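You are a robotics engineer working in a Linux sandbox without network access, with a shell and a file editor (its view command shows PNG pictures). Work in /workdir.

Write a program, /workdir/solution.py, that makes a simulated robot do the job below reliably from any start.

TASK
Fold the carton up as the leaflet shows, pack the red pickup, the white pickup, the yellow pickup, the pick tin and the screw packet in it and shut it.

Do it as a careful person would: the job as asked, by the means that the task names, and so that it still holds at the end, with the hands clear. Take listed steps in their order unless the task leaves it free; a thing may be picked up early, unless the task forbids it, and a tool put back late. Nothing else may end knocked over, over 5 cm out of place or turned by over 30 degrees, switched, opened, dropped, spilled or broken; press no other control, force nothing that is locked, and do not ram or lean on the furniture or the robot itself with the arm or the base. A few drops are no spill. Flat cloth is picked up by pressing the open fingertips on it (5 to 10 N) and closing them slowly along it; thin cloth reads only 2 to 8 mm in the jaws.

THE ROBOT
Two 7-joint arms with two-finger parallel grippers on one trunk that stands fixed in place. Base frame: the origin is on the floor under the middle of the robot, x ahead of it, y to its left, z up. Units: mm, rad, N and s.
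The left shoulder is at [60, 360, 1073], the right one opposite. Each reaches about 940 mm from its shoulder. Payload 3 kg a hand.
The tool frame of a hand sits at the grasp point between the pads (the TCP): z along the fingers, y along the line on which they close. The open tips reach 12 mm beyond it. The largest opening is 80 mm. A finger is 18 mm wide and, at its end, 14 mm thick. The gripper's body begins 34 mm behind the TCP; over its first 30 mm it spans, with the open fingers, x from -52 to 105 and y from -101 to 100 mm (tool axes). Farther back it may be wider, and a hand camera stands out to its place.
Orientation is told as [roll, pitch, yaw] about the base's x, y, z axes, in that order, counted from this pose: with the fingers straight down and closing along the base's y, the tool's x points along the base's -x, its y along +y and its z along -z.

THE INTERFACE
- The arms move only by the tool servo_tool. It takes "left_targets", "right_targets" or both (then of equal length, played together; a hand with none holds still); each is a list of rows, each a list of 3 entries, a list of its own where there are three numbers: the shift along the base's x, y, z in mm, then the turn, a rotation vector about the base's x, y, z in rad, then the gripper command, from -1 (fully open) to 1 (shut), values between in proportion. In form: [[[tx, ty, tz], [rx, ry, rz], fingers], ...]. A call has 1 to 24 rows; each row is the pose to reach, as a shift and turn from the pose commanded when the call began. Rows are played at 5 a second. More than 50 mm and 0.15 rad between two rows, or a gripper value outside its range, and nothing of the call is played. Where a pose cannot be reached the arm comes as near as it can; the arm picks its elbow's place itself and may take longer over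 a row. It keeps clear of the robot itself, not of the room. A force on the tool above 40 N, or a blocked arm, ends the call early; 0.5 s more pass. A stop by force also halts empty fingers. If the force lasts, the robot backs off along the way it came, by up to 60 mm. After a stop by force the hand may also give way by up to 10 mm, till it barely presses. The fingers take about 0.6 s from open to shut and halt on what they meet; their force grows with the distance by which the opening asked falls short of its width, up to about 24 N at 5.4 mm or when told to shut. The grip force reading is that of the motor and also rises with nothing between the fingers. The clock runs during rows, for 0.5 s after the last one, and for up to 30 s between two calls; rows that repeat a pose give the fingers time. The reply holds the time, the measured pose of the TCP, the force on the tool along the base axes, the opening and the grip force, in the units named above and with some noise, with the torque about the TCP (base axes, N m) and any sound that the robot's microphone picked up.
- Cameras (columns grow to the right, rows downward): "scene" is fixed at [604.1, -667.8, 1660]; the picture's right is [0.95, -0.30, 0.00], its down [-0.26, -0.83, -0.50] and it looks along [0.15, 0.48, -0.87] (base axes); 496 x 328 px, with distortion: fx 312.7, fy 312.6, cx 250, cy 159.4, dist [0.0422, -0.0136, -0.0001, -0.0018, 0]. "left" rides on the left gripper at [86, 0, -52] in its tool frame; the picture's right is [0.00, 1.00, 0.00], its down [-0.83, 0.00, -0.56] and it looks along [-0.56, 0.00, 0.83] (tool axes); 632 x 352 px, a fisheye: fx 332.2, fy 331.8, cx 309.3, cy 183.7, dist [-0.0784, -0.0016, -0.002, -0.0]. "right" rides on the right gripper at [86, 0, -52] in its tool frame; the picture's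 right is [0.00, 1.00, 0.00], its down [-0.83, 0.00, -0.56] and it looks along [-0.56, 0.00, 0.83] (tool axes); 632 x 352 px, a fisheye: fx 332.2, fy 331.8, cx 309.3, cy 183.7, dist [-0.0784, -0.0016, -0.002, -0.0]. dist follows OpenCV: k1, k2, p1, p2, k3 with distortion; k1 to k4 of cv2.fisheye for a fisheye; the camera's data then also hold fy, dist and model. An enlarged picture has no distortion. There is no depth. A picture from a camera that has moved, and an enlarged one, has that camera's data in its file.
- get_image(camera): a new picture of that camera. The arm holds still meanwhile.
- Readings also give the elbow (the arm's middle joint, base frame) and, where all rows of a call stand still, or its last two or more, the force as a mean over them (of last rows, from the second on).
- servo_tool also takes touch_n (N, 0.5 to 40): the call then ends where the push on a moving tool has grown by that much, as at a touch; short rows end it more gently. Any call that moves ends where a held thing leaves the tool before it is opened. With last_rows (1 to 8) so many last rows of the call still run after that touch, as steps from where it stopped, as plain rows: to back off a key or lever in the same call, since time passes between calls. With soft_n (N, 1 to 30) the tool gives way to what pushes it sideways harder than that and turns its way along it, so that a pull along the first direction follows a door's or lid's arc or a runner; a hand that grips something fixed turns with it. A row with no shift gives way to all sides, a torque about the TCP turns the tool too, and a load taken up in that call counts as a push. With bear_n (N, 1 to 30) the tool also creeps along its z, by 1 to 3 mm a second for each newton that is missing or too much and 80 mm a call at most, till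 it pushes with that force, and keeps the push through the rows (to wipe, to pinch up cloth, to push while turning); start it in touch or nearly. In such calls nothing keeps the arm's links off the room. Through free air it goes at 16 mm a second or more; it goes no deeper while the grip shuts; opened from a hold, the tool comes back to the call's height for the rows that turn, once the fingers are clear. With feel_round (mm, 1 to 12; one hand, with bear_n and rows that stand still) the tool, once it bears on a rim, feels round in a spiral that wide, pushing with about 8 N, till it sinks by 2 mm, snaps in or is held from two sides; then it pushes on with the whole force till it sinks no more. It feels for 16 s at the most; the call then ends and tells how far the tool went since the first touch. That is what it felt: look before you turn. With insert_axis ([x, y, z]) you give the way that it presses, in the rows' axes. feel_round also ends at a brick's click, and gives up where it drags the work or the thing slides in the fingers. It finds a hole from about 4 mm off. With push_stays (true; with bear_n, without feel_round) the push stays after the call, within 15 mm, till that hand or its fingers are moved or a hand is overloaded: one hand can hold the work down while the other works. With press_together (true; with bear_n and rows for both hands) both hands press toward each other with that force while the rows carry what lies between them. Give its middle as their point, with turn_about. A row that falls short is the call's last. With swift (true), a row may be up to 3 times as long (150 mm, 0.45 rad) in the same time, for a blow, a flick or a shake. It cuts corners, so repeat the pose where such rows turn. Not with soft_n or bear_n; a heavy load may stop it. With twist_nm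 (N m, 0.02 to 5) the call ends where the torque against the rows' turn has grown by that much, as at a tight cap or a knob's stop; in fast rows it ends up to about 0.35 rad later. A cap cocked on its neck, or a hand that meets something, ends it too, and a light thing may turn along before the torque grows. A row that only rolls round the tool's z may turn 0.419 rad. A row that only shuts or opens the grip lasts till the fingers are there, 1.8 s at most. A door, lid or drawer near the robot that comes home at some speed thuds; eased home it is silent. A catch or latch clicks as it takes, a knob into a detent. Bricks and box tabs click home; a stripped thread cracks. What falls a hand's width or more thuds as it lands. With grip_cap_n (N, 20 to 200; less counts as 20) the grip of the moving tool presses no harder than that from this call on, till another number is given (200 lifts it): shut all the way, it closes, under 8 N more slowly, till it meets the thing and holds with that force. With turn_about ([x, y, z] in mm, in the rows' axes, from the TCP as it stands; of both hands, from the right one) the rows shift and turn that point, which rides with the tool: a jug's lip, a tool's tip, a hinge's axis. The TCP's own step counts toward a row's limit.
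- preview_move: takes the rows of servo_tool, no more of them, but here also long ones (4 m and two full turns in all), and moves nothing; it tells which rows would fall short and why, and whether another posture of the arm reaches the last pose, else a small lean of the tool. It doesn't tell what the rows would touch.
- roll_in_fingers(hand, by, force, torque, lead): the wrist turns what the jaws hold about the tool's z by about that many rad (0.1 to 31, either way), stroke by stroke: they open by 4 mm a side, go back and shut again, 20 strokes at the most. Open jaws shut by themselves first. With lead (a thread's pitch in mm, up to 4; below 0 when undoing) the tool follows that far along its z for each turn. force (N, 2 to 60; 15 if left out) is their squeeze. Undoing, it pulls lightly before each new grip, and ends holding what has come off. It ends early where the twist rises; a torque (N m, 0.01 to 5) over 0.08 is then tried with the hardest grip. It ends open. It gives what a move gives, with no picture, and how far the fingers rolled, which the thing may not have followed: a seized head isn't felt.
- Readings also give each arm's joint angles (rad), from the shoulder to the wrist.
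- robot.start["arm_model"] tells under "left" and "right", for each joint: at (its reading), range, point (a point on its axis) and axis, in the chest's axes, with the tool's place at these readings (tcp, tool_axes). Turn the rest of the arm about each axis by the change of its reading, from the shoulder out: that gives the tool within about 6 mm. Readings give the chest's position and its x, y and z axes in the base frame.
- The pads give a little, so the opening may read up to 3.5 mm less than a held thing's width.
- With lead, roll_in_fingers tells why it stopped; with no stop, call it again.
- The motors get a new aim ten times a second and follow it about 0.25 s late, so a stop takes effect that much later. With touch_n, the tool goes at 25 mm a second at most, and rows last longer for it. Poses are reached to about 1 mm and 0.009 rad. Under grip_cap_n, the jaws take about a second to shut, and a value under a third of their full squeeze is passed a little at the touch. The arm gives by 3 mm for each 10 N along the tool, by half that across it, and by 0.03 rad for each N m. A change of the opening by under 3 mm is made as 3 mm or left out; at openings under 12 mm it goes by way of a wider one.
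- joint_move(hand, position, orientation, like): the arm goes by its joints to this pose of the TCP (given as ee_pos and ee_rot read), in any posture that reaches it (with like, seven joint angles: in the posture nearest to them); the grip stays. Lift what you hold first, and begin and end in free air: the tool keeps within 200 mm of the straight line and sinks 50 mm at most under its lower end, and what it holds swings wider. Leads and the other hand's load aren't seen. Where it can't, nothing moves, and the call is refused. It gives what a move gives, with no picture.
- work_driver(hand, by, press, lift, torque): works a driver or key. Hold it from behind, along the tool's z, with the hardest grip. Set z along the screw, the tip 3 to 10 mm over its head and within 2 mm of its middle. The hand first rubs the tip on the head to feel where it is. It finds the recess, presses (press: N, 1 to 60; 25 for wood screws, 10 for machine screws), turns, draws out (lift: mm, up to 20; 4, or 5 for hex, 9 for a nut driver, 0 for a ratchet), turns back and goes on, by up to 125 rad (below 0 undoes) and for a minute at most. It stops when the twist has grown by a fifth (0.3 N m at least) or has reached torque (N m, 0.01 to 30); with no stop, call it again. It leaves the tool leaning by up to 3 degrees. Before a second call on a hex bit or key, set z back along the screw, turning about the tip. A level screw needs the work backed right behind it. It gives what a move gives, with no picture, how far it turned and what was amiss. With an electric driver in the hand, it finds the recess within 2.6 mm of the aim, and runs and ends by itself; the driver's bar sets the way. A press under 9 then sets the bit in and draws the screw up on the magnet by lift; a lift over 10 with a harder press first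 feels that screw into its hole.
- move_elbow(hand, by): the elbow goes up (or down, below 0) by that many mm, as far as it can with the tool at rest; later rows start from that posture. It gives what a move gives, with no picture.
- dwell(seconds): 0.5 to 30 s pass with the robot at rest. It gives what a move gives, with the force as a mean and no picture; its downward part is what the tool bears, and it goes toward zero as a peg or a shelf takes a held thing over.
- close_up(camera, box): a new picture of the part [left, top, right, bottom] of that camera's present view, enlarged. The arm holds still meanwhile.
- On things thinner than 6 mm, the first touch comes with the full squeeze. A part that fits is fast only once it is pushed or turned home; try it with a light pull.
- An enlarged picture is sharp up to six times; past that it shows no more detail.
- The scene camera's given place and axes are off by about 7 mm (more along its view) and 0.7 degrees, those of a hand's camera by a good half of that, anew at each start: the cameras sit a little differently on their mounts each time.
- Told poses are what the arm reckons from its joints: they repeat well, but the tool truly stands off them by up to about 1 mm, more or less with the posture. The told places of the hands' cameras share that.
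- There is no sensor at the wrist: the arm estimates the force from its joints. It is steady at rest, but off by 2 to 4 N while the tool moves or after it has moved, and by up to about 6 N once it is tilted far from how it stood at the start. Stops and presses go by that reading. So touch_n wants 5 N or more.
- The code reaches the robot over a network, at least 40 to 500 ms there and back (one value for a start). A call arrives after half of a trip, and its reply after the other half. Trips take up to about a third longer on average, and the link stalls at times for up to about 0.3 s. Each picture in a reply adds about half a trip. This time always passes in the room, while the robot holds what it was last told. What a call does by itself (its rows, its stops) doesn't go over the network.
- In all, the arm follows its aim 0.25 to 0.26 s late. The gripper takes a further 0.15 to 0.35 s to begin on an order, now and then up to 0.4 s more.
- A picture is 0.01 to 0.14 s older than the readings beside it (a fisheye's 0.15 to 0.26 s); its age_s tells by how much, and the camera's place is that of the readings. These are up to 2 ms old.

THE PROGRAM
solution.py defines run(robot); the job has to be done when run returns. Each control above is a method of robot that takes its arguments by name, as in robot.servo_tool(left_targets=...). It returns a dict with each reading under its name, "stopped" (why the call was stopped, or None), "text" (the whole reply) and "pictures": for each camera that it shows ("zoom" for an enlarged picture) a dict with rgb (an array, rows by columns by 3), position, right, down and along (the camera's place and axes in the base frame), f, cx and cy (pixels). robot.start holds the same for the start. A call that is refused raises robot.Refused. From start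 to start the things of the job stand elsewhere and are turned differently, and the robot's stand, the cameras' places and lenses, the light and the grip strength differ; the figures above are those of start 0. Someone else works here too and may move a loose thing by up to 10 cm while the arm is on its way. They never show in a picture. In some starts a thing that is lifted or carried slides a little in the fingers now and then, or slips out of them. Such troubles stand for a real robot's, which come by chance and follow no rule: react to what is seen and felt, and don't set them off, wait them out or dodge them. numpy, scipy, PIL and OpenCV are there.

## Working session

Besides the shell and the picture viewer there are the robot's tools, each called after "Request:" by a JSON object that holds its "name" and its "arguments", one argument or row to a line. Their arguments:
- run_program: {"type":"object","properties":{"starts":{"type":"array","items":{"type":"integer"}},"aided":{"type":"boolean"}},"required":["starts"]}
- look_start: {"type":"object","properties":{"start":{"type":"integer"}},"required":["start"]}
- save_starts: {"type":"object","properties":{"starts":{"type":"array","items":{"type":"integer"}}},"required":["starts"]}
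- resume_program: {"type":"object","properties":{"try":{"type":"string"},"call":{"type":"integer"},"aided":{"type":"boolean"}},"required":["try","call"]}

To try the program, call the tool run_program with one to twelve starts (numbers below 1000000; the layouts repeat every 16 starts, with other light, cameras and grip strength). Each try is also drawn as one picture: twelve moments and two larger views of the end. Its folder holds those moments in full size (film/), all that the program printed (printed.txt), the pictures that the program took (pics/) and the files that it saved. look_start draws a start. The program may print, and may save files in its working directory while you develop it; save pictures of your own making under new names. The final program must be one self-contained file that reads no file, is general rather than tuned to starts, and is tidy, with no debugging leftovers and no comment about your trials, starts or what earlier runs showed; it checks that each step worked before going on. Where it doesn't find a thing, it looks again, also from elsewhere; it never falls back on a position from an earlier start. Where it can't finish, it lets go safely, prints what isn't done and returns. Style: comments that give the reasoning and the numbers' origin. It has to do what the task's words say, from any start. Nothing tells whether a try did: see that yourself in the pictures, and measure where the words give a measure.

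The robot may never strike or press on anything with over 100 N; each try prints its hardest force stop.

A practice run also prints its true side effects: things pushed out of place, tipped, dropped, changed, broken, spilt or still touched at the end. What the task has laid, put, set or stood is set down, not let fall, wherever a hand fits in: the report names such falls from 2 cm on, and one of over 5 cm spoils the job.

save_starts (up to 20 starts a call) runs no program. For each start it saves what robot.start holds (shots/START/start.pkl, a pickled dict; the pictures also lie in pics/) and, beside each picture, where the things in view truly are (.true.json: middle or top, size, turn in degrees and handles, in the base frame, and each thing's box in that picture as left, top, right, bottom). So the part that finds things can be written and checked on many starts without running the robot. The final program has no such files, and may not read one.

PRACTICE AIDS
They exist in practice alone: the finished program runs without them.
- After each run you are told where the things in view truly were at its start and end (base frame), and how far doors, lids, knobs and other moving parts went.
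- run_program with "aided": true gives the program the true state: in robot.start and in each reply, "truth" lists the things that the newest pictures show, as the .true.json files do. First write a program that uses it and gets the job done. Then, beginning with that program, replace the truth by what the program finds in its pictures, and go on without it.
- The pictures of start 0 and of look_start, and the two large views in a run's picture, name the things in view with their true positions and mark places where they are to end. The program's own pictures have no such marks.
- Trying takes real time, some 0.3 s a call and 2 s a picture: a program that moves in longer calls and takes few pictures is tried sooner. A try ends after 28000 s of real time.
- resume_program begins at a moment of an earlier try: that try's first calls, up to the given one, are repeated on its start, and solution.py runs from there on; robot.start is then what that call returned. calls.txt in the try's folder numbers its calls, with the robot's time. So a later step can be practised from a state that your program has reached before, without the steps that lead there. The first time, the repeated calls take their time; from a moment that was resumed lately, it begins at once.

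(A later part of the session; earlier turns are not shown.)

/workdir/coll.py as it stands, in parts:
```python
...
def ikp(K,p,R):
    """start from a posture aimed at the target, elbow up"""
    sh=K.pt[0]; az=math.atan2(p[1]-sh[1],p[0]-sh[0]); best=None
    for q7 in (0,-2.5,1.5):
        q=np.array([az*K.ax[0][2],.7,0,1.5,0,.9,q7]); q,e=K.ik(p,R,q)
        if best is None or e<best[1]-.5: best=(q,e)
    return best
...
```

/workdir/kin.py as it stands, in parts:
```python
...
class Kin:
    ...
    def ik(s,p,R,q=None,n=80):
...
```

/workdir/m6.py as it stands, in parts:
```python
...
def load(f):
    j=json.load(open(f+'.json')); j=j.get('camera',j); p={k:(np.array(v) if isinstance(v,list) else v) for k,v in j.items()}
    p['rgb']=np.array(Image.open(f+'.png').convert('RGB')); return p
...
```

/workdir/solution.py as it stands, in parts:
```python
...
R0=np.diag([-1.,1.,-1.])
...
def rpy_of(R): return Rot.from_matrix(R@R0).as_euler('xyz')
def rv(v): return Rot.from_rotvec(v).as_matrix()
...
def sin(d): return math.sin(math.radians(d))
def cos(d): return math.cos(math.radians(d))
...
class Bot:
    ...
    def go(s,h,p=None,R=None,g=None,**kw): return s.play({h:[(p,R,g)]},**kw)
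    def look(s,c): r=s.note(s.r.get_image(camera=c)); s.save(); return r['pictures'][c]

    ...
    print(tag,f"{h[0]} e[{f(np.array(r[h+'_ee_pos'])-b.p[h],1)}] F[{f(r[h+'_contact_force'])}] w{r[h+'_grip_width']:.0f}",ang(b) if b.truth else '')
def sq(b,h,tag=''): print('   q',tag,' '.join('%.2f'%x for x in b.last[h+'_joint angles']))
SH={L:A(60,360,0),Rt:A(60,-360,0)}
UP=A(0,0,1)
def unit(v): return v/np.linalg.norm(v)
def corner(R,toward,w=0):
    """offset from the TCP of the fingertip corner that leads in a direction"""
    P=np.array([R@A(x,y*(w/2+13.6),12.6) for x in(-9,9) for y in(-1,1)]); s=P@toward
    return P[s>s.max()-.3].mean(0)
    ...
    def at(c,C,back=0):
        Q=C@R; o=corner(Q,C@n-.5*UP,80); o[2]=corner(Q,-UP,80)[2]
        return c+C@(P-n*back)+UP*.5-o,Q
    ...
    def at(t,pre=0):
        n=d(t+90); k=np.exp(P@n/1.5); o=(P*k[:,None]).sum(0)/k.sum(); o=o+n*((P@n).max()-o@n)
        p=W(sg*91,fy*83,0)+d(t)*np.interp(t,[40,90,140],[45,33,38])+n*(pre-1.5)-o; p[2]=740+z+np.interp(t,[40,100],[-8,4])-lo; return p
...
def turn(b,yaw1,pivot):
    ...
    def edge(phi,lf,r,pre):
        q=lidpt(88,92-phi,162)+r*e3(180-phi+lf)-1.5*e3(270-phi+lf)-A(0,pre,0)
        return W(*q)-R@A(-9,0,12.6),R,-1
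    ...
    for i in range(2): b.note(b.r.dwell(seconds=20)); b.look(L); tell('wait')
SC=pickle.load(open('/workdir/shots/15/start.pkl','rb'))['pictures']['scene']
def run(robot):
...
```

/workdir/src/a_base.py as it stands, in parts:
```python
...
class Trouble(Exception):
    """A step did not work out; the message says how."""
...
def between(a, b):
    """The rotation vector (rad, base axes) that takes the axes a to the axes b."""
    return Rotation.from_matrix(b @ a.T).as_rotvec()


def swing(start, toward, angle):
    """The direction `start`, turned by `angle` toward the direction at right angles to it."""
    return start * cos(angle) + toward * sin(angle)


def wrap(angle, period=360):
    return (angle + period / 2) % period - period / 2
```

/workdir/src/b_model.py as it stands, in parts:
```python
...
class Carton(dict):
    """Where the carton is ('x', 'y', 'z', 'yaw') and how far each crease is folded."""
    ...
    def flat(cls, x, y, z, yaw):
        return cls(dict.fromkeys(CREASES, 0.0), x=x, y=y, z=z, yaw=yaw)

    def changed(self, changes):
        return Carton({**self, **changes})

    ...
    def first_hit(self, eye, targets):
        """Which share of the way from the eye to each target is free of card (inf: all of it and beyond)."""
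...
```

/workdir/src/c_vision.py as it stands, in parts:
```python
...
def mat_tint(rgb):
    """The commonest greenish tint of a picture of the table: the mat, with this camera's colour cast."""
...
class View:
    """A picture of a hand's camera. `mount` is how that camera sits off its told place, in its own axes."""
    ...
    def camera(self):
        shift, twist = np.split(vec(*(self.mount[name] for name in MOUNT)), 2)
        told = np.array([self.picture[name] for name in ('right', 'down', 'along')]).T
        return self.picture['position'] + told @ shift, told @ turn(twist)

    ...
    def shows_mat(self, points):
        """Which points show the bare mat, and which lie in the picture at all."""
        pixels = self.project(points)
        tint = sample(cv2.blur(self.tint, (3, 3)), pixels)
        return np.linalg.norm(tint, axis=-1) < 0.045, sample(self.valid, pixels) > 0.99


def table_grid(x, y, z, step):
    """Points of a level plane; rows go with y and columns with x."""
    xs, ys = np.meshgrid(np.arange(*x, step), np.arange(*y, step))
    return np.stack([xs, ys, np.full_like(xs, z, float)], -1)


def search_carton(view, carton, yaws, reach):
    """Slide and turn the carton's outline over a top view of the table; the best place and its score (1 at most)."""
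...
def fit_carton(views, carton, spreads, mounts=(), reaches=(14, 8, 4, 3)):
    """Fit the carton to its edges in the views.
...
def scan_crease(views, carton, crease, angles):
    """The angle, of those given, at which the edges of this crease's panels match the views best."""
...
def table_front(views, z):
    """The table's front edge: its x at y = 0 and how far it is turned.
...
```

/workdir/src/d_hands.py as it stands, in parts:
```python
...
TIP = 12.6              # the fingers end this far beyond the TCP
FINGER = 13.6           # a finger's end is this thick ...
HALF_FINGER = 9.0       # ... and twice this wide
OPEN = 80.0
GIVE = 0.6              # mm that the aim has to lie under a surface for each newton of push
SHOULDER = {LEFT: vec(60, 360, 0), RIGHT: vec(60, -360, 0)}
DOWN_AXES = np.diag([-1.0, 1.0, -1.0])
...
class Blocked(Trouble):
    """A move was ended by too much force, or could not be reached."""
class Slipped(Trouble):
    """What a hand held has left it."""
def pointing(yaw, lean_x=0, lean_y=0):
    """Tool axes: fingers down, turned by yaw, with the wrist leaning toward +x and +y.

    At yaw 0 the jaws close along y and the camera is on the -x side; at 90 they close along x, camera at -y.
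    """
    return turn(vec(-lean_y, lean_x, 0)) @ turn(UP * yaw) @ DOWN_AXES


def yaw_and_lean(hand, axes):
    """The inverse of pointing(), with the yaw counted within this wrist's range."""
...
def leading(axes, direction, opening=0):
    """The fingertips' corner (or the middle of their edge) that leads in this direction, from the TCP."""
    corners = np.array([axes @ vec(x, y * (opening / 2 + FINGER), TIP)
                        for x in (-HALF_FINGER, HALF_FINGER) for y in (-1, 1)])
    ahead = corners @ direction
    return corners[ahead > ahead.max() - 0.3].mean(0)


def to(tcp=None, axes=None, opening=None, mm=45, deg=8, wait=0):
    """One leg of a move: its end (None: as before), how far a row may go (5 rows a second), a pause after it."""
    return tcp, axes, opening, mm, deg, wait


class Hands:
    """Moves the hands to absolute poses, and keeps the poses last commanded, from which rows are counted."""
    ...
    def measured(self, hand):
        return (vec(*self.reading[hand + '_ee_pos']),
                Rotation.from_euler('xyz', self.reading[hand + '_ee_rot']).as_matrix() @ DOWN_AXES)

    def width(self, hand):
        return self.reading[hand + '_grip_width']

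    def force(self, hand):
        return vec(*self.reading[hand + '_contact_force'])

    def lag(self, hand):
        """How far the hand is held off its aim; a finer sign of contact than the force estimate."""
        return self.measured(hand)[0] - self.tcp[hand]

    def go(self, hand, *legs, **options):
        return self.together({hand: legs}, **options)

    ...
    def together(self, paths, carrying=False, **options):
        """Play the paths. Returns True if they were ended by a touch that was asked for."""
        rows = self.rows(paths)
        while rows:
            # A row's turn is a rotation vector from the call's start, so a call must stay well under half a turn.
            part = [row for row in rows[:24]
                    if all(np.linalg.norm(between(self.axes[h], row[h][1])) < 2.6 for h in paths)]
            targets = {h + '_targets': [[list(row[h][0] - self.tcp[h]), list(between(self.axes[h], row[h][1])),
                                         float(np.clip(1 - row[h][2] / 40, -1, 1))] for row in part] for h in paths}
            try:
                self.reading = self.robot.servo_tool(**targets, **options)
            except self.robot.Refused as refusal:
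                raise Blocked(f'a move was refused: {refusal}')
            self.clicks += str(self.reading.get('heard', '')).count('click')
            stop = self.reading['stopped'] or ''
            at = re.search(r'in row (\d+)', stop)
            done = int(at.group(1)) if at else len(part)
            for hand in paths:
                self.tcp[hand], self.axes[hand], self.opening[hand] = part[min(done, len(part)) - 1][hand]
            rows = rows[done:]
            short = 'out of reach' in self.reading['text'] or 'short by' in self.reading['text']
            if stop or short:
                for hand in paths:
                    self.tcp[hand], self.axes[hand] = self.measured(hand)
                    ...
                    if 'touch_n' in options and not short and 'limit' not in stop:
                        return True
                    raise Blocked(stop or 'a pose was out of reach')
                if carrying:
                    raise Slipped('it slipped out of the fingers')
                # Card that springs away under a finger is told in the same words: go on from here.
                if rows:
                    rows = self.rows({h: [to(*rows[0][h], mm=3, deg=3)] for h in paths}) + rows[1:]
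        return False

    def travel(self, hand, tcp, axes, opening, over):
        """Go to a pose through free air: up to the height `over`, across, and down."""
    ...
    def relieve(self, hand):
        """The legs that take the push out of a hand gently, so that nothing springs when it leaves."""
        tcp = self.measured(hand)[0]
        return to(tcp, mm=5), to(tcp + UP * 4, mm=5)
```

```bash
cd /workdir/src; python3 - <<'E'
s=open('d_hands.py').read()
old=s[s.index("            at = re.search"):s.index("        return False\n")]
new='''            at = re.search(r'in row (\\d+)', stop)
            done = min(int(at.group(1)), len(part)) if at else len(part)
            for hand in paths:
                self.tcp[hand], self.axes[hand], self.opening[hand] = part[done - 1][hand]
            rows = rows[done:]
            if 'as was asked' in stop:      # touches are made straight down, and the aim stays on that line
                for hand in paths:
                    self.tcp[hand] = vec(*self.tcp[hand][:2], self.measured(hand)[0][2])
                return True
            if stop or 'out of reach' in self.reading['text']:
                for hand in paths:
                    self.tcp[hand], self.axes[hand] = self.measured(hand)
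                if 'left the tool' not in stop:
                    raise Blocked(stop or 'a pose was out of reach')
                if carrying:
                    raise Slipped('it slipped out of the fingers')
                # Card that springs away under a finger is told in the same words: go on from here.
                rows = self.rows({h: [to(*(rows or part[-1:])[0][h], mm=3, deg=3)] for h in paths}) + rows[1:]
'''
s=s.replace(old,new); open('d_hands.py','w').write(s)
E
cat > e_setup.py <<'E'

# ---------------------------------------------------------------- the job

POSE_SPREAD = {'x': 15, 'y': 15, 'yaw': 4}
OVERHANG_AT = 62        # the blank is folded with its middle this far in from the table's front edge


class Bench:
    """What is known of the table and the carton, and the looks and small moves that all steps share."""

    def __init__(self, robot):
        self.robot = robot
        self.hands = Hands(robot)
        self.mount = {hand: dict.fromkeys(MOUNT, 0.0) for hand in (LEFT, RIGHT)}
        self.mat = {}
        self.carton = None
        self.front = None           # the table's front edge, as a frame with +x across the table
        self.room = None            # in that frame, the y up to which the table is clear beyond the carton

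    # -- small moves, given in the carton frame

    def axes(self, yaw, lean_x=0, lean_y=0):
        return self.carton.axes @ pointing(yaw, lean_x, lean_y)

    def height(self, above):
        return self.carton['z'] + above

    def park(self, hand):
        """Out of the other hand's way, and of its camera's."""
        side = 1 if hand == LEFT else -1
        place = vec(520, 200 if hand == LEFT else -560, 1020)
        self.hands.travel(hand, place, pointing(-90 * side), OPEN, over=self.hands.tcp[hand][2] + 60)

    def press(self, hand, point, axes, opening, force, over=110):
        """Hold the card down with the fingertips."""
        tcp = self.carton.place(*point) - leading(axes, -UP, opening)
        self.hands.travel(hand, tcp + UP * 20, axes, opening, self.height(over))
        # A pressing arm creeps away from its shoulder by a quarter of its give, so aim that much nearer.
        inward = unit((SHOULDER[hand] - tcp) * (1, 1, 0))
        self.hands.go(hand, to(tcp + UP * 5, mm=15), to(tcp + (inward / 4 - UP) * force * GIVE, mm=2))
        if self.hands.lag(hand)[2] < force * GIVE / 3:
            raise Trouble('the holding hand found nothing to press on')

    def lift_off(self, hand, by=80):
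        self.hands.go(hand, *self.hands.relieve(hand), to(self.hands.measured(hand)[0] + UP * by, mm=30))

    def let_go(self):
        """After trouble: open what is pinched, take the pushes out and lift both hands clear."""
        for hand in (RIGHT, LEFT):
            try:
                self.hands.go(hand, to(self.hands.measured(hand)[0], opening=max(self.hands.width(hand) + 10, 25),
                                       mm=5, wait=0.6))
                tcp, axes = self.hands.measured(hand)
                if self.carton and tcp[2] < self.height(200):
                    self.hands.go(hand, to(tcp - axes[:, 2] * 60, mm=12), to(tcp - axes[:, 2] * 60 + UP * 50))
            except Blocked:
                continue

    def achieve(self, what, is_done, act, tries=3):
        """Act till the check passes. After a blocked move the hands are taken off and the step starts afresh."""
        reason = 'it did not stay'
        for attempt in range(tries + 1):
            try:
                if is_done():
                    return
                if attempt < tries:
                    act(attempt)
            except Trouble as trouble:
                reason = trouble
                self.let_go()
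        raise Trouble(f'{what} ({reason})')

    # -- looks

    def view(self, hand):
        # A picture is up to 0.26 s older than the readings, so the arm has to have stood still before.
        self.hands.go(hand, to(wait=0.2))
        picture = self.robot.get_image(camera=hand)['pictures'][hand]
        if hand not in self.mat:
            self.mat[hand] = mat_tint(picture['rgb'])
        return View(picture, self.mount[hand], self.mat[hand])

    def view_from(self, hand, tcp, axes, over=110):
        self.hands.travel(hand, tcp, axes, OPEN, self.height(over))
        return self.view(hand)

    def observe(self, hand, point, angles, scans=(), loose=()):
        """Look at the carton from a pose in its own frame, and bring its place and creases up to date.

        `scans` maps the creases whose angle is in doubt to their possible range; those in `loose` are only refined.
        """
        views = []
        for shift in (vec(0, 0, 0), vec(-30, 0, 60), vec(30, 0, 110)):      # from elsewhere, if it isn't found
            views.append(self.view_from(hand, self.carton.place(*(shift + point)), self.axes(*angles)))
            carton, share = self.interpret(views, self.carton, dict(scans), loose)
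            if share < 0.6:     # someone may have moved it
                moved, _ = search_carton(views[-1], self.carton, np.arange(-45, 46, 3), 140)
                carton, share = max((carton, share), self.interpret(views, moved, dict(scans), loose),
                                    key=lambda result: result[1])
            if share >= 0.4:
                self.carton = carton
                return views[-1]
        raise Trouble('the carton is not where it was, nor near there')

    @staticmethod
    def interpret(views, carton, scans, loose):
        carton, _ = fit_carton(views, carton, POSE_SPREAD, reaches=(16, 8, 4))
        for crease, (low, high) in scans.items():
            carton[crease] = scan_crease(views, carton, crease, np.arange(low, high + 1, 2.0))
        return fit_carton(views, carton, {**POSE_SPREAD, **dict.fromkeys([*scans, *loose], 5)}, reaches=(8, 4, 3))

    # -- finding the blank

    def find_blank(self):
        """Look over the table ahead for the flat blank, at any turn and on any usual table height."""
        for x, y in ((720, -240), (700, 0), (680, -460)):
            self.hands.travel(RIGHT, vec(x, y, 1030), pointing(0, 20), OPEN, over=1030)
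            view = self.view(RIGHT)
            found = [search_carton(view, Carton.flat(x, y, z, 0), np.arange(-180, 180, 4), 260)
                     for z in (700, 740, 780)]
            blank, share = fit_carton([view], max(found, key=lambda result: result[1])[0],
                                      {'x': 50, 'y': 50, 'z': 30, 'yaw': 10}, reaches=(20, 14, 8, 4, 3))
            if share > 0.55:
                self.carton = blank
                return view
        raise Trouble('the blank was not found')

    def survey(self):
        """Find the blank, and use its known outline to learn how the right camera really sits."""
        self.park(LEFT)
        views = [self.find_blank()]
        middle = self.carton.place(0, -75, 0)
        for shift, angles in (((-30, -30, 160), (90, -10, -15)), ((-90, 0, 220), (180, -10, 0)),
                              ((-40, 60, 200), (90, 0, 0))):
            views.append(self.view_from(RIGHT, middle + shift, pointing(*angles)))
        spreads = {'x': 50, 'y': 50, 'yaw': 10}
        self.carton, _ = fit_carton(views, self.carton, {**spreads, 'z': 30}, [self.mount[RIGHT]], (20, 12, 6, 3))
        # Pictures can't tell a lower table from a camera set further back; a touch does.
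        tcp = self.carton.place(0, 0, CARD + TIP)
        self.hands.travel(RIGHT, tcp + UP * 25, pointing(90), 0, self.height(110))
        if not self.hands.go(RIGHT, to(tcp + UP * 12, mm=5), to(tcp - UP * 20, mm=1.2), touch_n=6):
            raise Trouble('the table was not felt')
        self.hands.go(RIGHT, to(self.hands.tcp[RIGHT] - UP * 3, mm=1.5, wait=0.4))
        self.carton['z'] = self.hands.measured(RIGHT)[0][2] - TIP - CARD + 0.5 * self.hands.lag(RIGHT)[2]
        self.lift_off(RIGHT)
        self.carton, _ = fit_carton(views, self.carton, spreads, [self.mount[RIGHT]], (12, 6, 3, 3))
        if min(fit_carton([view], self.carton, POSE_SPREAD, reaches=(3,))[1] for view in views) < 0.45:
            raise Trouble('the pictures of the blank do not agree')
        x, yaw = table_front(views, self.carton['z'])
        self.front = Carton.flat(x, 0, self.carton['z'], yaw)
        self.room = self.clear_up_to(views)

    def on_table(self):
        """The carton's distance in from the table's front edge, its place along it and its turn against it."""
        x, y, _ = self.front.axes.T @ (self.carton.place(0, 0, 0) - self.front.place(0, 0, 0))
        return x, y, wrap(self.carton['yaw'] - self.front['yaw'])

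    def laid_at(self, x, y, yaw=0):
        """The carton as it would lie at such a place on the table."""
        x, y, _ = self.front.place(x, y, 0)
        return self.carton.changed({'x': x, 'y': y, 'yaw': self.front['yaw'] + yaw})

    def clear_up_to(self, views):
        """How far toward the left the strip of table that the carton needs shows bare mat (or the carton)."""
        step, start = 3.0, self.on_table()[1]
        grid = table_grid((32, 200), (start, start + 420), 0, step) @ self.front.axes.T + self.front.place(0, 0, 0)
        clear = np.zeros(grid.shape[:2], bool)
        for view in views:
            clear |= np.logical_and(*view.shows_mat(grid))
        covered = np.isfinite(self.carton.first_hit(views[-1].camera()[0], grid.reshape(-1, 3))).reshape(clear.shape)
        clear |= cv2.dilate(covered.astype(np.uint8), np.ones((5, 5))) > 0
        taken = cv2.morphologyEx((~clear).astype(np.uint8), cv2.MORPH_OPEN, np.ones((4, 4))).any(1)
        return start + step * (taken.argmax() if taken.any() else len(taken))

    # -- bringing the blank to the table's edge

    def shove(self, contacts, goal):
        """Push the blank to the goal with the two open fingers on these two points of its edge."""
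        a, b = vec(*contacts[0], 0), vec(*contacts[1], 0)
        way = np.cross(UP, unit(b - a))
        opening = np.linalg.norm(b - a) - FINGER
        yaw = wrap(math.degrees(math.atan2(way[1], way[0])) - 45, 180) + 45
        # Leaning the way of the push makes the fingertips' lowest edge lead, which the 3 mm card needs.
        axes = pointing(yaw, *(way[:2] * (18 if way[0] < -0.5 else 6)))

        def pose(carton, back=0):
            turned = carton.axes @ axes
            tip = turned @ vec(HALF_FINGER * np.sign(axes[:, 0] @ way), 0, TIP)
            return carton.place(*((a + b) / 2 - way * back)) - tip, turned

        tcp, turned = pose(self.carton, back=9)
        self.hands.travel(RIGHT, tcp + UP * 25, turned, opening, self.height(90))
        self.hands.go(RIGHT, to(tcp + UP * 5, mm=15), to(tcp, mm=2), to(pose(self.carton)[0], mm=4),
                      to(*pose(goal), mm=8, deg=1.7), to(pose(goal, back=6)[0] + UP * 3, mm=6),
                      to(pose(goal, back=6)[0] + UP * 60))
        self.carton = goal

    def next_shove(self):
        """Which edge to push and where to, or None if the blank lies right."""
        x, y, yaw = self.on_table()
        far_side = (135.5, -22), (133.5, -112)
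        # The front end must clear what lies beyond it; farther right than -295 the left hand can't reach the base.
        y_most = min(self.room - 205, -160)
        y_least = min(-295, y_most - 16)
        if abs(yaw) > 7 and x > OVERHANG_AT + 15:
            # Pushed about 150 mm off its middle, the blank turns about a point as far off on the other side.
            contacts, pivot = (((122.8, -190), (122.8, -268)), 70) if yaw > 0 else (((135.5, 30), (133.5, 116)), -225)
            if np.linalg.norm((self.carton.place(*contacts[0], 0) - SHOULDER[RIGHT])[:2]) > 800:
                return far_side[::-1], self.laid_at(x - 45 * cos(yaw), y - 45 * sin(yaw), yaw * 0.85)
            left = yaw - np.clip(yaw, -22, 22)
            return (sorted(contacts, key=lambda p: p[1]),
                    self.laid_at(x - pivot * (sin(yaw) - sin(left)), y + pivot * (cos(yaw) - cos(left)), left))
        if y > y_most:
            return ((45, 192.8), (-45, 192.8)), self.laid_at(x, max(y_most - 12, (y_most + y_least) / 2))
        if y < y_least:
            return ((-45, -339), (45, -339)), self.laid_at(x, min(y_least + 25, (y_most + y_least) / 2))
        if x < OVERHANG_AT - 5 or (abs(yaw) > 2.5 and x < OVERHANG_AT + 3):
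            return ((-135.5, -22), (-133.5, -112)), self.laid_at(OVERHANG_AT + 8 + 3 * abs(yaw), y)
        if x > OVERHANG_AT + 3:
            return far_side[::-1], self.laid_at(OVERHANG_AT, y)
        return None

    def lay_blank(self):
        """Lay the blank square to the table, its near edges over the front edge, where a finger gets under them."""
        def lies_right():
            self.observe(RIGHT, (10, -50, 230), (0, 15, 0))
            return self.next_shove() is None

        self.achieve('laying the blank at the edge', lies_right, lambda _: self.shove(*self.next_shove()), tries=10)

    def calibrate_left(self):
        """The blank's place is known by now, so its outline tells how the left camera sits."""
        self.park(RIGHT)
        views = [self.view_from(LEFT, self.carton.place(*point), self.axes(*angles))
                 for point, angles in (((20, 90, 210), (0, 10, 10)), ((10, 110, 190), (-90, 0, 0)),
                                       ((-20, 110, 210), (-170, -10, 10)))]
        self.carton, share = fit_carton(views, self.carton, {'x': 0.2, 'y': 0.2, 'yaw': 0.05}, [self.mount[LEFT]],
                                        (24, 20, 12, 6, 3, 3))
        if share < 0.5:
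            raise Trouble("the left camera's pictures of the blank do not agree")

E
cat > f_tray.py <<'E'

class TrayFolder(Bench):
    """Steps 2 to 6 of the leaflet.

    A crease that is held for some seconds springs back to about 0.66 of its angle less 12 degrees,
    so each panel is bent well past where it is to stand.
    """

    BEHIND = (0, -100, 150), (90, 0, -15)       # the right hand's look from over the lid
    AHEAD = (0, 150, 150), (-90, 0, 5)          # the left hand's look from over the front wall

    def holds(self, hand):
        return self.hands.tcp[hand][2] < self.height(30)

    def hold_front(self):
        """Two fingers of the left hand, far apart so that the blank can't turn, on the flat inner wall."""
        if not self.holds(LEFT):
            self.press(LEFT, (0, 160, CARD), self.axes(-90, 0, 8), OPEN, 25)

    def hold_base(self):
        """The right hand on the base; leaning, its body fits inside the near wall and over the far one."""
        if not self.holds(RIGHT):
            self.press(RIGHT, (25, -50, CARD), self.axes(90, -10, -8), 0, 20)

    # -- step 2: the sides

    def at_side(self, s, y, axes, angle, overlap, push):
        """The TCP that has the fingers against a side's edge at this angle, reaching `overlap` past that edge."""
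        out = s * self.carton.axes[:, 0]
        lean = math.degrees(math.asin(axes[:, 2] @ out))
        tip = (self.carton.place(s * HALF, y, CARD / 2) + 49 * swing(out, UP, angle)
               + CARD / 2 * swing(out, UP, angle - 90) - overlap * swing(out, UP, max(angle, 90 + lean))
               + push * swing(out, UP, max(180, angle + 90)))
        return tip - leading(axes, -out - UP / 2), axes

    def start_far_side(self, attempt):
        """No finger gets under card that lies flat, but pushed against its edge, friction takes it up."""
        if not self.holds(LEFT):
            self.press(LEFT, (-35, 70, CARD), self.axes(-90, -8, 18), 0, 22)
            self.observe(RIGHT, (110, 0, 130), (180, 0, -15))
        axes, push = self.axes(180, 0, -15), (9, 7, 10, 9)[attempt]
        start, _ = self.at_side(FAR, 62, axes, 0, 0, -6)
        self.hands.travel(RIGHT, start + UP * 25, axes, 0, self.height(80))
        rise = [to(*self.at_side(FAR, 62, axes, a, max(0, a - 25) * 0.12, push * min(1, 1.3 - a / 90)), mm=2.5)
                for a in np.linspace(0, 62, 10)[1:]]
        clear = rise[-1][0] + self.carton.axes[:, 0] * 30 + UP * 5
        self.hands.go(RIGHT, to(start + UP * 6, mm=15), to(start - UP * 0.9, mm=1.5),
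                      to(*self.at_side(FAR, 62, axes, 0, 0.7, push), mm=2, wait=0.4), *rise,
                      to(clear, mm=6), to(clear + UP * 50))
        self.carton['side', FAR] = 28

    def fold_side(self, s):
        """Bend a side as far as its ears allow (140 degrees), which leaves it standing at about 83."""
        self.hold_front()
        self.observe(RIGHT, *self.BEHIND, loose=[('side', s)])
        now = self.carton['side', s]

        def pose(angle, push):
            # The near side hangs over the table's edge: a finger that leans out goes under it like a wedge.
            lean = -np.interp(angle, (20, 70), (28, 0)) if s == NEAR else 0
            return self.at_side(s, 55, self.axes(90, lean, -15), angle, 9, push)

        tcp, axes = pose(now, -10)
        self.hands.travel(RIGHT, tcp, axes, 0, self.height(100))
        back = [to(*pose(a, 0), mm=10) for a in np.linspace(146, 72, 6)]
        self.hands.go(RIGHT, *[to(*pose(a, 2), mm=5, deg=3) for a in np.linspace(now, 146, 15)], to(wait=3), *back,
                      to(back[-1][0] + UP * 50 + self.carton.axes[:, 0] * s * 5))
        self.carton['side', s] = 83

    def fold_sides(self):
        def started():
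            if self.carton['side', FAR] > 0:
                self.observe(RIGHT, (110, 0, 130), (180, 0, -15), {('side', FAR): (0, 60)})
            return self.carton['side', FAR] > 12

        self.achieve('lifting the far side', started, self.start_far_side, tries=4)
        self.lift_off(LEFT, 30)
        self.hands.travel(RIGHT, self.carton.place(*self.BEHIND[0]), self.axes(*self.BEHIND[1]), OPEN, 0)
        for s in (FAR, NEAR):
            def stands():
                if self.carton['side', s] > 70:
                    self.observe(RIGHT, *self.BEHIND, {('side', s): (0, 100)})
                return self.carton['side', s] > 76

            self.achieve('folding a side up', stands, lambda _: self.fold_side(s))

    # -- step 3: the ears

    def fold_ear(self, hand, axes, s, end, height):
        """Sweep an ear round its upright crease with the side of the shut fingers."""
        crease = self.carton.place(s * 91, FRONT_EAR if end > 0 else BACK_EAR, 0)
        straight, inward = end * self.carton.axes[:, 1], -s * self.carton.axes[:, 0]
        corners = np.array([axes @ vec(x, y, z) for x in (-HALF_FINGER, HALF_FINGER)
                            for y in (-FINGER, FINGER) for z in (-5, TIP)])

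        def tcp(angle, gap=0):
            way = swing(straight, inward, angle + 90)
            share = np.exp(corners @ way / 1.5)         # the corner that touches, changing over smoothly
            touching = share @ corners / share.sum()
            touching += way * ((corners @ way).max() - touching @ way)
            # Past square the finger slides up and toward the crease, or the ear's corner jams on the base.
            point = (crease + swing(straight, inward, angle) * np.interp(angle, (40, 90, 140), (45, 33, 38))
                     - way * (gap + CARD / 2) - touching)
            tip = self.height(height + np.interp(angle, (40, 100), (-8, 4)))
            return vec(*point[:2], tip - leading(axes, -UP)[2])

        name = ('front ear' if end > 0 else 'back ear', s)
        now = max(self.carton[name] - 10, 0)
        self.hands.travel(hand, tcp(now, 14), axes, 0, self.height(100))
        self.hands.go(hand, *[to(tcp(a), mm=7) for a in np.linspace(now, 142, 19)], to(wait=3),
                      *[to(tcp(a), mm=10) for a in np.linspace(142, 62, 7)], to(tcp(62) + UP * 55))
        self.carton[name] = 80

    def fold_ears(self):
        sides = [('side', NEAR), ('side', FAR)]
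        for s in (NEAR, FAR):
            def folded():
                if self.carton['back ear', s] > 60:
                    self.observe(RIGHT, *self.BEHIND, {('back ear', s): (0, 100)}, sides)
                return self.carton['back ear', s] > 62

            def fold(_):
                self.hold_front()
                self.fold_ear(RIGHT, self.axes(90), s, -1, 25)

            self.achieve('folding a back ear in', folded, fold)
        self.lift_off(LEFT, 120)
        for s in (FAR, NEAR):
            def folded():
                self.hold_base()
                self.observe(LEFT, *self.AHEAD, {('front ear', s): (0, 100)}, sides)
                return self.carton['front ear', s] > 62

            def fold(_):
                # At the far ear the hand is turned so that its body passes the right hand, and leans to reach.
                axes = self.axes(135, -9, 9) if s == FAR else self.axes(-90, 0, 10)
                self.fold_ear(LEFT, axes, s, 1, 29 if s == FAR else 25)

            self.achieve('folding a front ear in', folded, fold)

    # -- steps 4 to 6: the front wall, its top and the inner wall

    def start_front(self, _):
        """Hook the leaning fingers under the corner that hangs over the table's edge and raise the three panels."""
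        axes = self.axes(-90, -40, 0)
        x, _, yaw = self.on_table()
        tip_x = min(-69, (170 * sin(yaw) - x) / cos(yaw) - 6)       # 6 mm short of the table
        if tip_x < -78:
            raise Trouble('the front wall no longer hangs over the edge')
        rise = (tip_x + 82) / math.tan(math.radians(40))            # from the tip up to where the card's edge rests

        def tcp(angle, radius, x=tip_x, below=0):
            return (self.carton.place(x, HALF + radius * cos(angle), radius * sin(angle) - rise - below)
                    - axes @ vec(-HALF_FINGER, FINGER, TIP))

        self.hands.travel(LEFT, tcp(0, 84, -112, 9), axes, 0, self.height(100))
        self.hands.go(LEFT, to(tcp(0, 84, below=9), mm=8), to(tcp(0, 84), mm=3),
                      *[to(tcp(a, 84 - a / 12), mm=5) for a in np.linspace(0, 68, 9)[1:]], to(wait=2),
                      *[to(tcp(a, 84), mm=10) for a in (55, 40, 25, 14)], to(tcp(14, 84, -112), mm=10),
                      to(tcp(14, 84, -112) + UP * 70))
        self.carton.update(front=26, top=8, inner=3)

    def roll_front(self, _):
        """One finger raises the wall and lays its top over; then the other comes round outside and they pinch."""
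        def finger(y, z, axes, opening=40, x=-35, corner=(0, FINGER / 2)):
            tcp = self.carton.place(x, y, z) - axes @ vec(corner[0], -opening / 2 - corner[1], TIP)
            return tcp, axes, opening

        def under_end(*angles):
            a, b, c = np.cumsum(angles)
            return (vec(0, HALF + 9, 0.5) + WALL * swing(EY, UP, a) + 6 * swing(EY, UP, b) + 49 * swing(EY, UP, c)
                    + CARD / 2 * swing(EY, UP, c - 90) - 10 * swing(EY, UP, max(c, 90)))[1:]

        axes = self.axes(-90, -11, 10)
        now = [self.carton[name] for name in ('front', 'top', 'inner')]
        stages = [now] + [k for k in ((35, 22, 8), (49, 30, 10), (60, 30, 10), (70, 30, 8), (80, 28, 8), (87, 28, 8))
                          if sum(k) > sum(now) + 5]
        y, z = under_end(*now)
        self.hands.travel(LEFT, *finger(y + 10, z, axes), self.height(130))
        self.hands.go(LEFT, *[to(*finger(*under_end(*k), axes), mm=5) for k in stages])
        self.report('curl')
        # Pressed close to its creases, the wall's top bears on the ears and so draws the sides upright.
        for y, z in ((67, 77), (66, 66), (66, 57), (66, 49)):
            self.hands.go(LEFT, to(*finger(y, z, axes), mm=4))
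            self.report(z)
        pivot = dict(x=-42, corner=(HALF_FINGER, FINGER))
        self.hands.go(LEFT, to(*finger(60, 50, axes, **pivot), mm=4), to(*finger(43, 52, axes, **pivot), mm=4))
        self.lift_off(RIGHT, 20)
        self.hands.go(RIGHT, to(self.carton.place(20, -120, 150)))
        self.hands.go(LEFT, *[to(*finger(43, 52, self.axes(-90 * t, -8 - 3 * t, 10 * t * t), **pivot), mm=8, deg=6)
                              for t in np.linspace(1, 0, 10)])
        self.report('pivot')
        axes = self.axes(0, -5, 0)
        for y, z, opening in ((49, 43, 40), (49, 35, 40), (51, 28, 33), (55, 22, 28), (55, 14, 28)):
            self.hands.go(LEFT, to(*finger(y, z, axes, opening, x=-33), mm=3))
            self.report(z)
        tcp, _, _ = finger(72, 11, axes, 9, x=-33)
        self.hands.go(LEFT, to(tcp, opening=0, mm=3, wait=0.8))
        self.report('shut')
        for rock in (-7, 5, -7):        # rocking walks the tabs over the base; three layers of card are 9 mm
            if self.hands.width(LEFT) < 11:
                break
            self.hands.go(LEFT, to(axes=turn(self.carton.axes[:, 0] * rock) @ axes, deg=1.7), to(axes=axes, deg=1.7))
            self.report(f'rock {rock}')
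        # The palm presses the wall's top down, so that the tabs drop into their slots.
        self.hands.go(LEFT, to(tcp - UP * 10, mm=2))
        self.report('press')
        self.hands.go(LEFT, to(opening=13, wait=0.4), to(tcp - UP * 18, mm=2))
        self.report('press more')
        self.hands.go(LEFT, to(tcp, mm=4), to(opening=40, wait=0.4), to(tcp + UP * 70, mm=25))
        self.carton.update(front=90, top=88, inner=92)

    def fold_front(self):
        chain = {'front': (0, 100), 'top': (0, 100), 'inner': (0, 100)}
        ends = [('side', NEAR), ('side', FAR), ('front ear', NEAR), ('front ear', FAR)]

        def started():
            self.hold_base()
            if self.carton['front'] > 0:
                self.observe(LEFT, *self.AHEAD, chain)
            return self.carton['front'] > 12

        self.achieve('lifting the front wall', started, self.start_front)
        self.roll_front(0)
        self.carton.update(dict.fromkeys(ends, 89))
        self.observe(LEFT, *self.AHEAD, chain, ends)

E
cat > z_dev.py <<'E'

# ================================================================ dev harness
import pickle, glob, copy, time
TN={'front':'front wall','top':'wall top','inner':'inner wall','back':'back wall','lid':'lid','flap':'lid flap'}
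for _s,_n in((NEAR,'right'),(FAR,'left')): TN.update({('side',_s):_n+' side',('front ear',_s):_n+' front ear',('back ear',_s):_n+' back ear',('wing',_s):_n+' lid wing'})
def short(k): return k[:2].upper() if isinstance(k,str) else ''.join(w[0] for w in k[0].split()).upper()+'nf'[k[1]>0]
class Spy:
    def __init__(s,robot): s._r=robot; s.start=robot.start; s.Refused=robot.Refused; s.n=0; s.truth={}; s.fresh=set(); s.eat(robot.start)
    def eat(s,r):
        T=[t for t in r.get('truth') or [] if 'centre' in t]
        if T: s.fresh={t['name'] for t in T}
        for t in T: s.truth[t['name']]=t
        if r.get('stopped') and 'asked' not in r['stopped']: print('   STOP',r['stopped'][:110])
        for l in r.get('text','').split('\n'):
            if 'out of reach' in l or 'heard' in l or 'leant' in l: print('   NOTE',l[:170])
        return r
    def __getattr__(s,k):
        f=getattr(s._r,k)
        def g(**kw): s.n+=1; return s.eat(f(**kw))
        return g
def true_carton(spy):
    T=spy.truth
    if 'carton' not in T: return None
    c=T['carton']; d=Carton.flat(*c['centre'][:2],740,wrap(c['yaw']-180))
    for k,n in TN.items():
        if 'carton '+n in T: d[k]=T['carton '+n].get('now',0)
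    return d
def dev(Base):
    class Dev(Base):
        show=()
        def __init__(s,robot): s.spy=Spy(robot); s.data=[]; s.saved={}; s.seen=[]; super().__init__(s.spy)
        def report(s,tag,hand=LEFT,keys=('front','top','inner',('side',NEAR),('side',FAR),('front ear',NEAR),('front ear',FAR))):
            t=true_carton(s.spy); f=lambda v:' '.join('%.0f'%x for x in v)
            print('  ',tag,f'e[{f(s.hands.lag(hand))}] F[{f(s.hands.force(hand))}] w{s.hands.width(hand):.0f}',*([f'{short(k)}{t[k]:.0f}' for k in keys]+['d',f([t[k]-s.carton[k] for k in('x','y','yaw')])] if t else []))
        def view(s,hand):
            v=super().view(hand); s.seen.append(v); return v
        def observe(s,hand,point,angles,scans=(),loose=()):
            prior=Carton(s.carton); s.seen=[]
            try: v=super().observe(hand,point,angles,scans,loose)
            finally:
                t=true_carton(s.spy); s.data.append(dict(hand=hand,pics=[x.picture for x in s.seen],mount=dict(s.mount[hand]),mat=s.mat[hand],prior=dict(prior),scans=dict(scans),loose=list(loose),got=dict(s.carton),true=t and dict(t),stage=s.stage))
                pickle.dump(s.data[-1],open('obs%04d.pkl'%s.spy.n,'wb')); s.data.clear()
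            c=s.carton; q=fit_carton([v],c,{'x':.01},reaches=(3,))[1]
            print(f'  see{s.spy.n} {hand[0]} q{q:.2f} {c["x"]:.0f} {c["y"]:.0f} {c["yaw"]:.1f}',*(['err',*['%.1f'%(c[k]-t[k]) for k in('x','y','yaw')]] if t else []),*[f'{short(k)}{c[k]:.0f}'+(f'/{t[k]:.0f}' if t else '') for k in [*scans,*loose]])
            return v
        def state(s):
            d={k:v for k,v in s.__dict__.items() if k not in('robot','hands','spy','data','saved','seen')}
            d={k:(('C',dict(v)) if isinstance(v,Carton) else v) for k,v in d.items()}
            return copy.deepcopy((d,s.hands.tcp,s.hands.axes,s.hands.opening,s.hands.clicks,s.spy.truth,s.spy.n))
        def key(s): r=s.hands.reading; return (r['clock'],*r['left_ee_pos'],*r['right_ee_pos'])
        def restore(s):
            k0=np.array(s.key()); ds=lambda k:np.linalg.norm((k-k0)*[.3,1,1,1,1,1,1])
            for f in sorted(glob.glob('/workdir/runs/*/ckpt.pkl'),reverse=True):
                D=pickle.load(open(f,'rb')); k=min(D,key=ds)
                if ds(k)<1.2:
                    d,s.hands.tcp,s.hands.axes,s.hands.opening,s.hands.clicks,tr,s.spy.n=D[k]; s.spy.truth={**tr,**s.spy.truth}
                    s.__dict__.update({k:(Carton(v[1]) if isinstance(v,tuple) and v[0]=='C' else v) for k,v in d.items()}); print('restored',f[14:-9],s.stage); return s.stage
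            raise SystemExit('no checkpoint')
        def stages(s,names):
            names=names.split()
            if s.hands.reading['clock']>0: names=names[names.index(s.restore()):]
            for n in names:
                s.stage=n; s.saved[s.key()]=s.state(); pickle.dump(s.saved,open('ckpt.pkl','wb')); print(f'== {n} call {s.spy.n} t{s.hands.reading["clock"]:.0f}')
                if n=='end': break
                try: getattr(s,n)()
                except Trouble as t: print('TROUBLE',t); break
                if n=='survey': print('   z %.2f'%s.carton['z'],'front %.0f %.1f'%(s.front['x'],s.front['yaw']),'room %.0f'%s.room,[round(v,1) for v in s.mount[RIGHT].values()])
                if n=='calibrate_left': print('  ',[round(float(v),1) for v in s.mount[LEFT].values()])
    return Dev
E
cd ..; cat > mk <<'E'
#!/bin/bash
# mk Class "stages"
cd /workdir; cat src/[a-x]_*.py src/z_dev.py > solution.py
cat >> solution.py <<F
def run(robot):
    j=dev($1)(robot); j.stages("$2")
    pickle.dump(0,open('done.pkl','wb')); print(); print('\n'.join('.'*1 for _ in range(1100)))
F
E
chmod +x mk
cat > dry2.py <<'E'
"""dry2.py CLASS "stages" x y yaw room : kinematic dry run of the new program (vision returns what is expected)"""
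import sys,glob,pickle,numpy as np
import coll,kin
src=''.join(open(f).read() for f in sorted(glob.glob('/workdir/src/[a-x]_*.py'))); N={}; exec(compile(src,'sol','exec'),N); globals().update(N)
S=pickle.load(open('/workdir/shots/15/start.pkl','rb')); K={LEFT:kin.KL,RIGHT:kin.KR}
class Mock:
    class Refused(Exception): pass
    def __init__(s):
        s.p={h:vec(*S[h+'_ee_pos']) for h in K}; s.R={h:DOWN_AXES for h in K}; s.g={h:-1 for h in K}; s.q={h:np.array(S[h+'_joint angles']) for h in K}; s.t=0; s.n=0; s.start=s.rep(); s.said=set()
    def rep(s):
        r={'clock':s.t,'stopped':None,'text':'','pictures':S['pictures']}
        for h in K: r.update({h+'_ee_pos':list(s.p[h]),h+'_ee_rot':list(kin.rpy_of(s.R[h])),h+'_grip_width':40*(1-s.g[h]),h+'_contact_force':[0,0,0],h+'_joint angles':list(s.q[h])})
        return r
    def say(s,kind,msg):
        import traceback
        w=[f.name for f in traceback.extract_stack() if f.filename=='sol' and f.name not in('go','together','achieve','<lambda>','view_from')]; k=(kind,tuple(w[-3:]))
        if k not in s.said: s.said.add(k); print(' ','/'.join(w[-3:]),kind,msg)
    def servo_tool(s,**kw):
        s.n+=1; rows={h:kw[h+'_targets'] for h in K if h+'_targets' in kw}; p0,R0=dict(s.p),dict(s.R); worst=(99,); err=0; n=len(next(iter(rows.values()))); assert 0<n<=24
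        for i in range(n):
            for h in rows:
                d,a,s.g[h]=rows[h][i]; p,R=p0[h]+d,kin.rv(a)@R0[h]; assert np.linalg.norm(p-s.p[h])<50 and np.linalg.norm(between(s.R[h],R))<.15; s.p[h],s.R[h]=p,R
                s.q[h],e=K[h].ik(p,R,s.q[h],30)
                if e>1.5 or abs(s.q[h][2])>.9:
                    q2,e2=coll.ikp(K[h],p,R)
                    if e2<e or e2<1.5: s.q[h],e=q2,e2
                if e>err: err,eh=e,(h,p.round(),yaw_and_lean(h,R).round(),s.q[h].round(1))
            if i%3==0 or i==n-1: worst=min(worst,coll.clear(s.q[LEFT],40*(1-s.g[LEFT]),s.q[RIGHT],40*(1-s.g[RIGHT])))
        s.t+=n*.2+.8
        if err>1.5: s.say('short',f'{err:.0f} {eh}')
        if worst[0]<int(__import__('os').environ.get('CL',22)): s.say('clear',f'{worst} L{s.p[LEFT].round()} R{s.p[RIGHT].round()}')
        return s.rep()
    def __getattr__(s,n): return lambda **kw:s.rep()
class Dry(N[sys.argv[1]]):
    def report(s,*a,**k): pass
    def view(s,h): return None
    def observe(s,hand,point,angles,*a,**k): s.view_from(hand,s.carton.place(*point),s.axes(*angles))
exec(open('/workdir/dry_hooks.py').read())
m=Mock(); j=Dry(m); x,y,yaw,room=map(float,sys.argv[3:7]); j.carton=Carton.flat(x,y,740,yaw); j.front=Carton.flat(531,0,740,0); j.room=room
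j.hands.lag=lambda h:vec(0,0,10)
j.park(LEFT)
for n in sys.argv[2].split():
    if n=='tray': j.carton.update({k:89 for k in CREASES if k not in('back','lid','flap') and k[0]!='wing'}); continue
    getattr(j,n)()
print('dry',m.n,'calls',round(m.t),'s',[round(v) for v in j.on_table()])
E
touch dry_hooks.py
for a in "699 -320 -17 -72" "697 -191 30 60" "721 -164 -7 70"; do python3 dry2.py TrayFolder "lay_blank calibrate_left fold_sides fold_ears fold_front" $a; done
```

```text
Traceback (most recent call last):
  File "/workdir/dry2.py", line 44, in <module>
    getattr(j,n)()
    ~~~~~~~~~~~~^^
  File "sol", line 804, in calibrate_left
  File "sol", line 358, in fit_carton
  File "sol", line 279, in __init__
AttributeError: 'NoneType' object has no attribute 'camera'
Traceback (most recent call last):
  File "/workdir/dry2.py", line 44, in <module>
    getattr(j,n)()
    ~~~~~~~~~~~~^^
  File "sol", line 804, in calibrate_left
  File "sol", line 358, in fit_carton
  File "sol", line 279, in __init__
AttributeError: 'NoneType' object has no attribute 'camera'
Traceback (most recent call last):
  File "/workdir/dry2.py", line 44, in <module>
    getattr(j,n)()
    ~~~~~~~~~~~~^^
  File "sol", line 804, in calibrate_left
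  File "sol", line 358, in fit_carton
  File "sol", line 279, in __init__
AttributeError: 'NoneType' object has no attribute 'camera'
```

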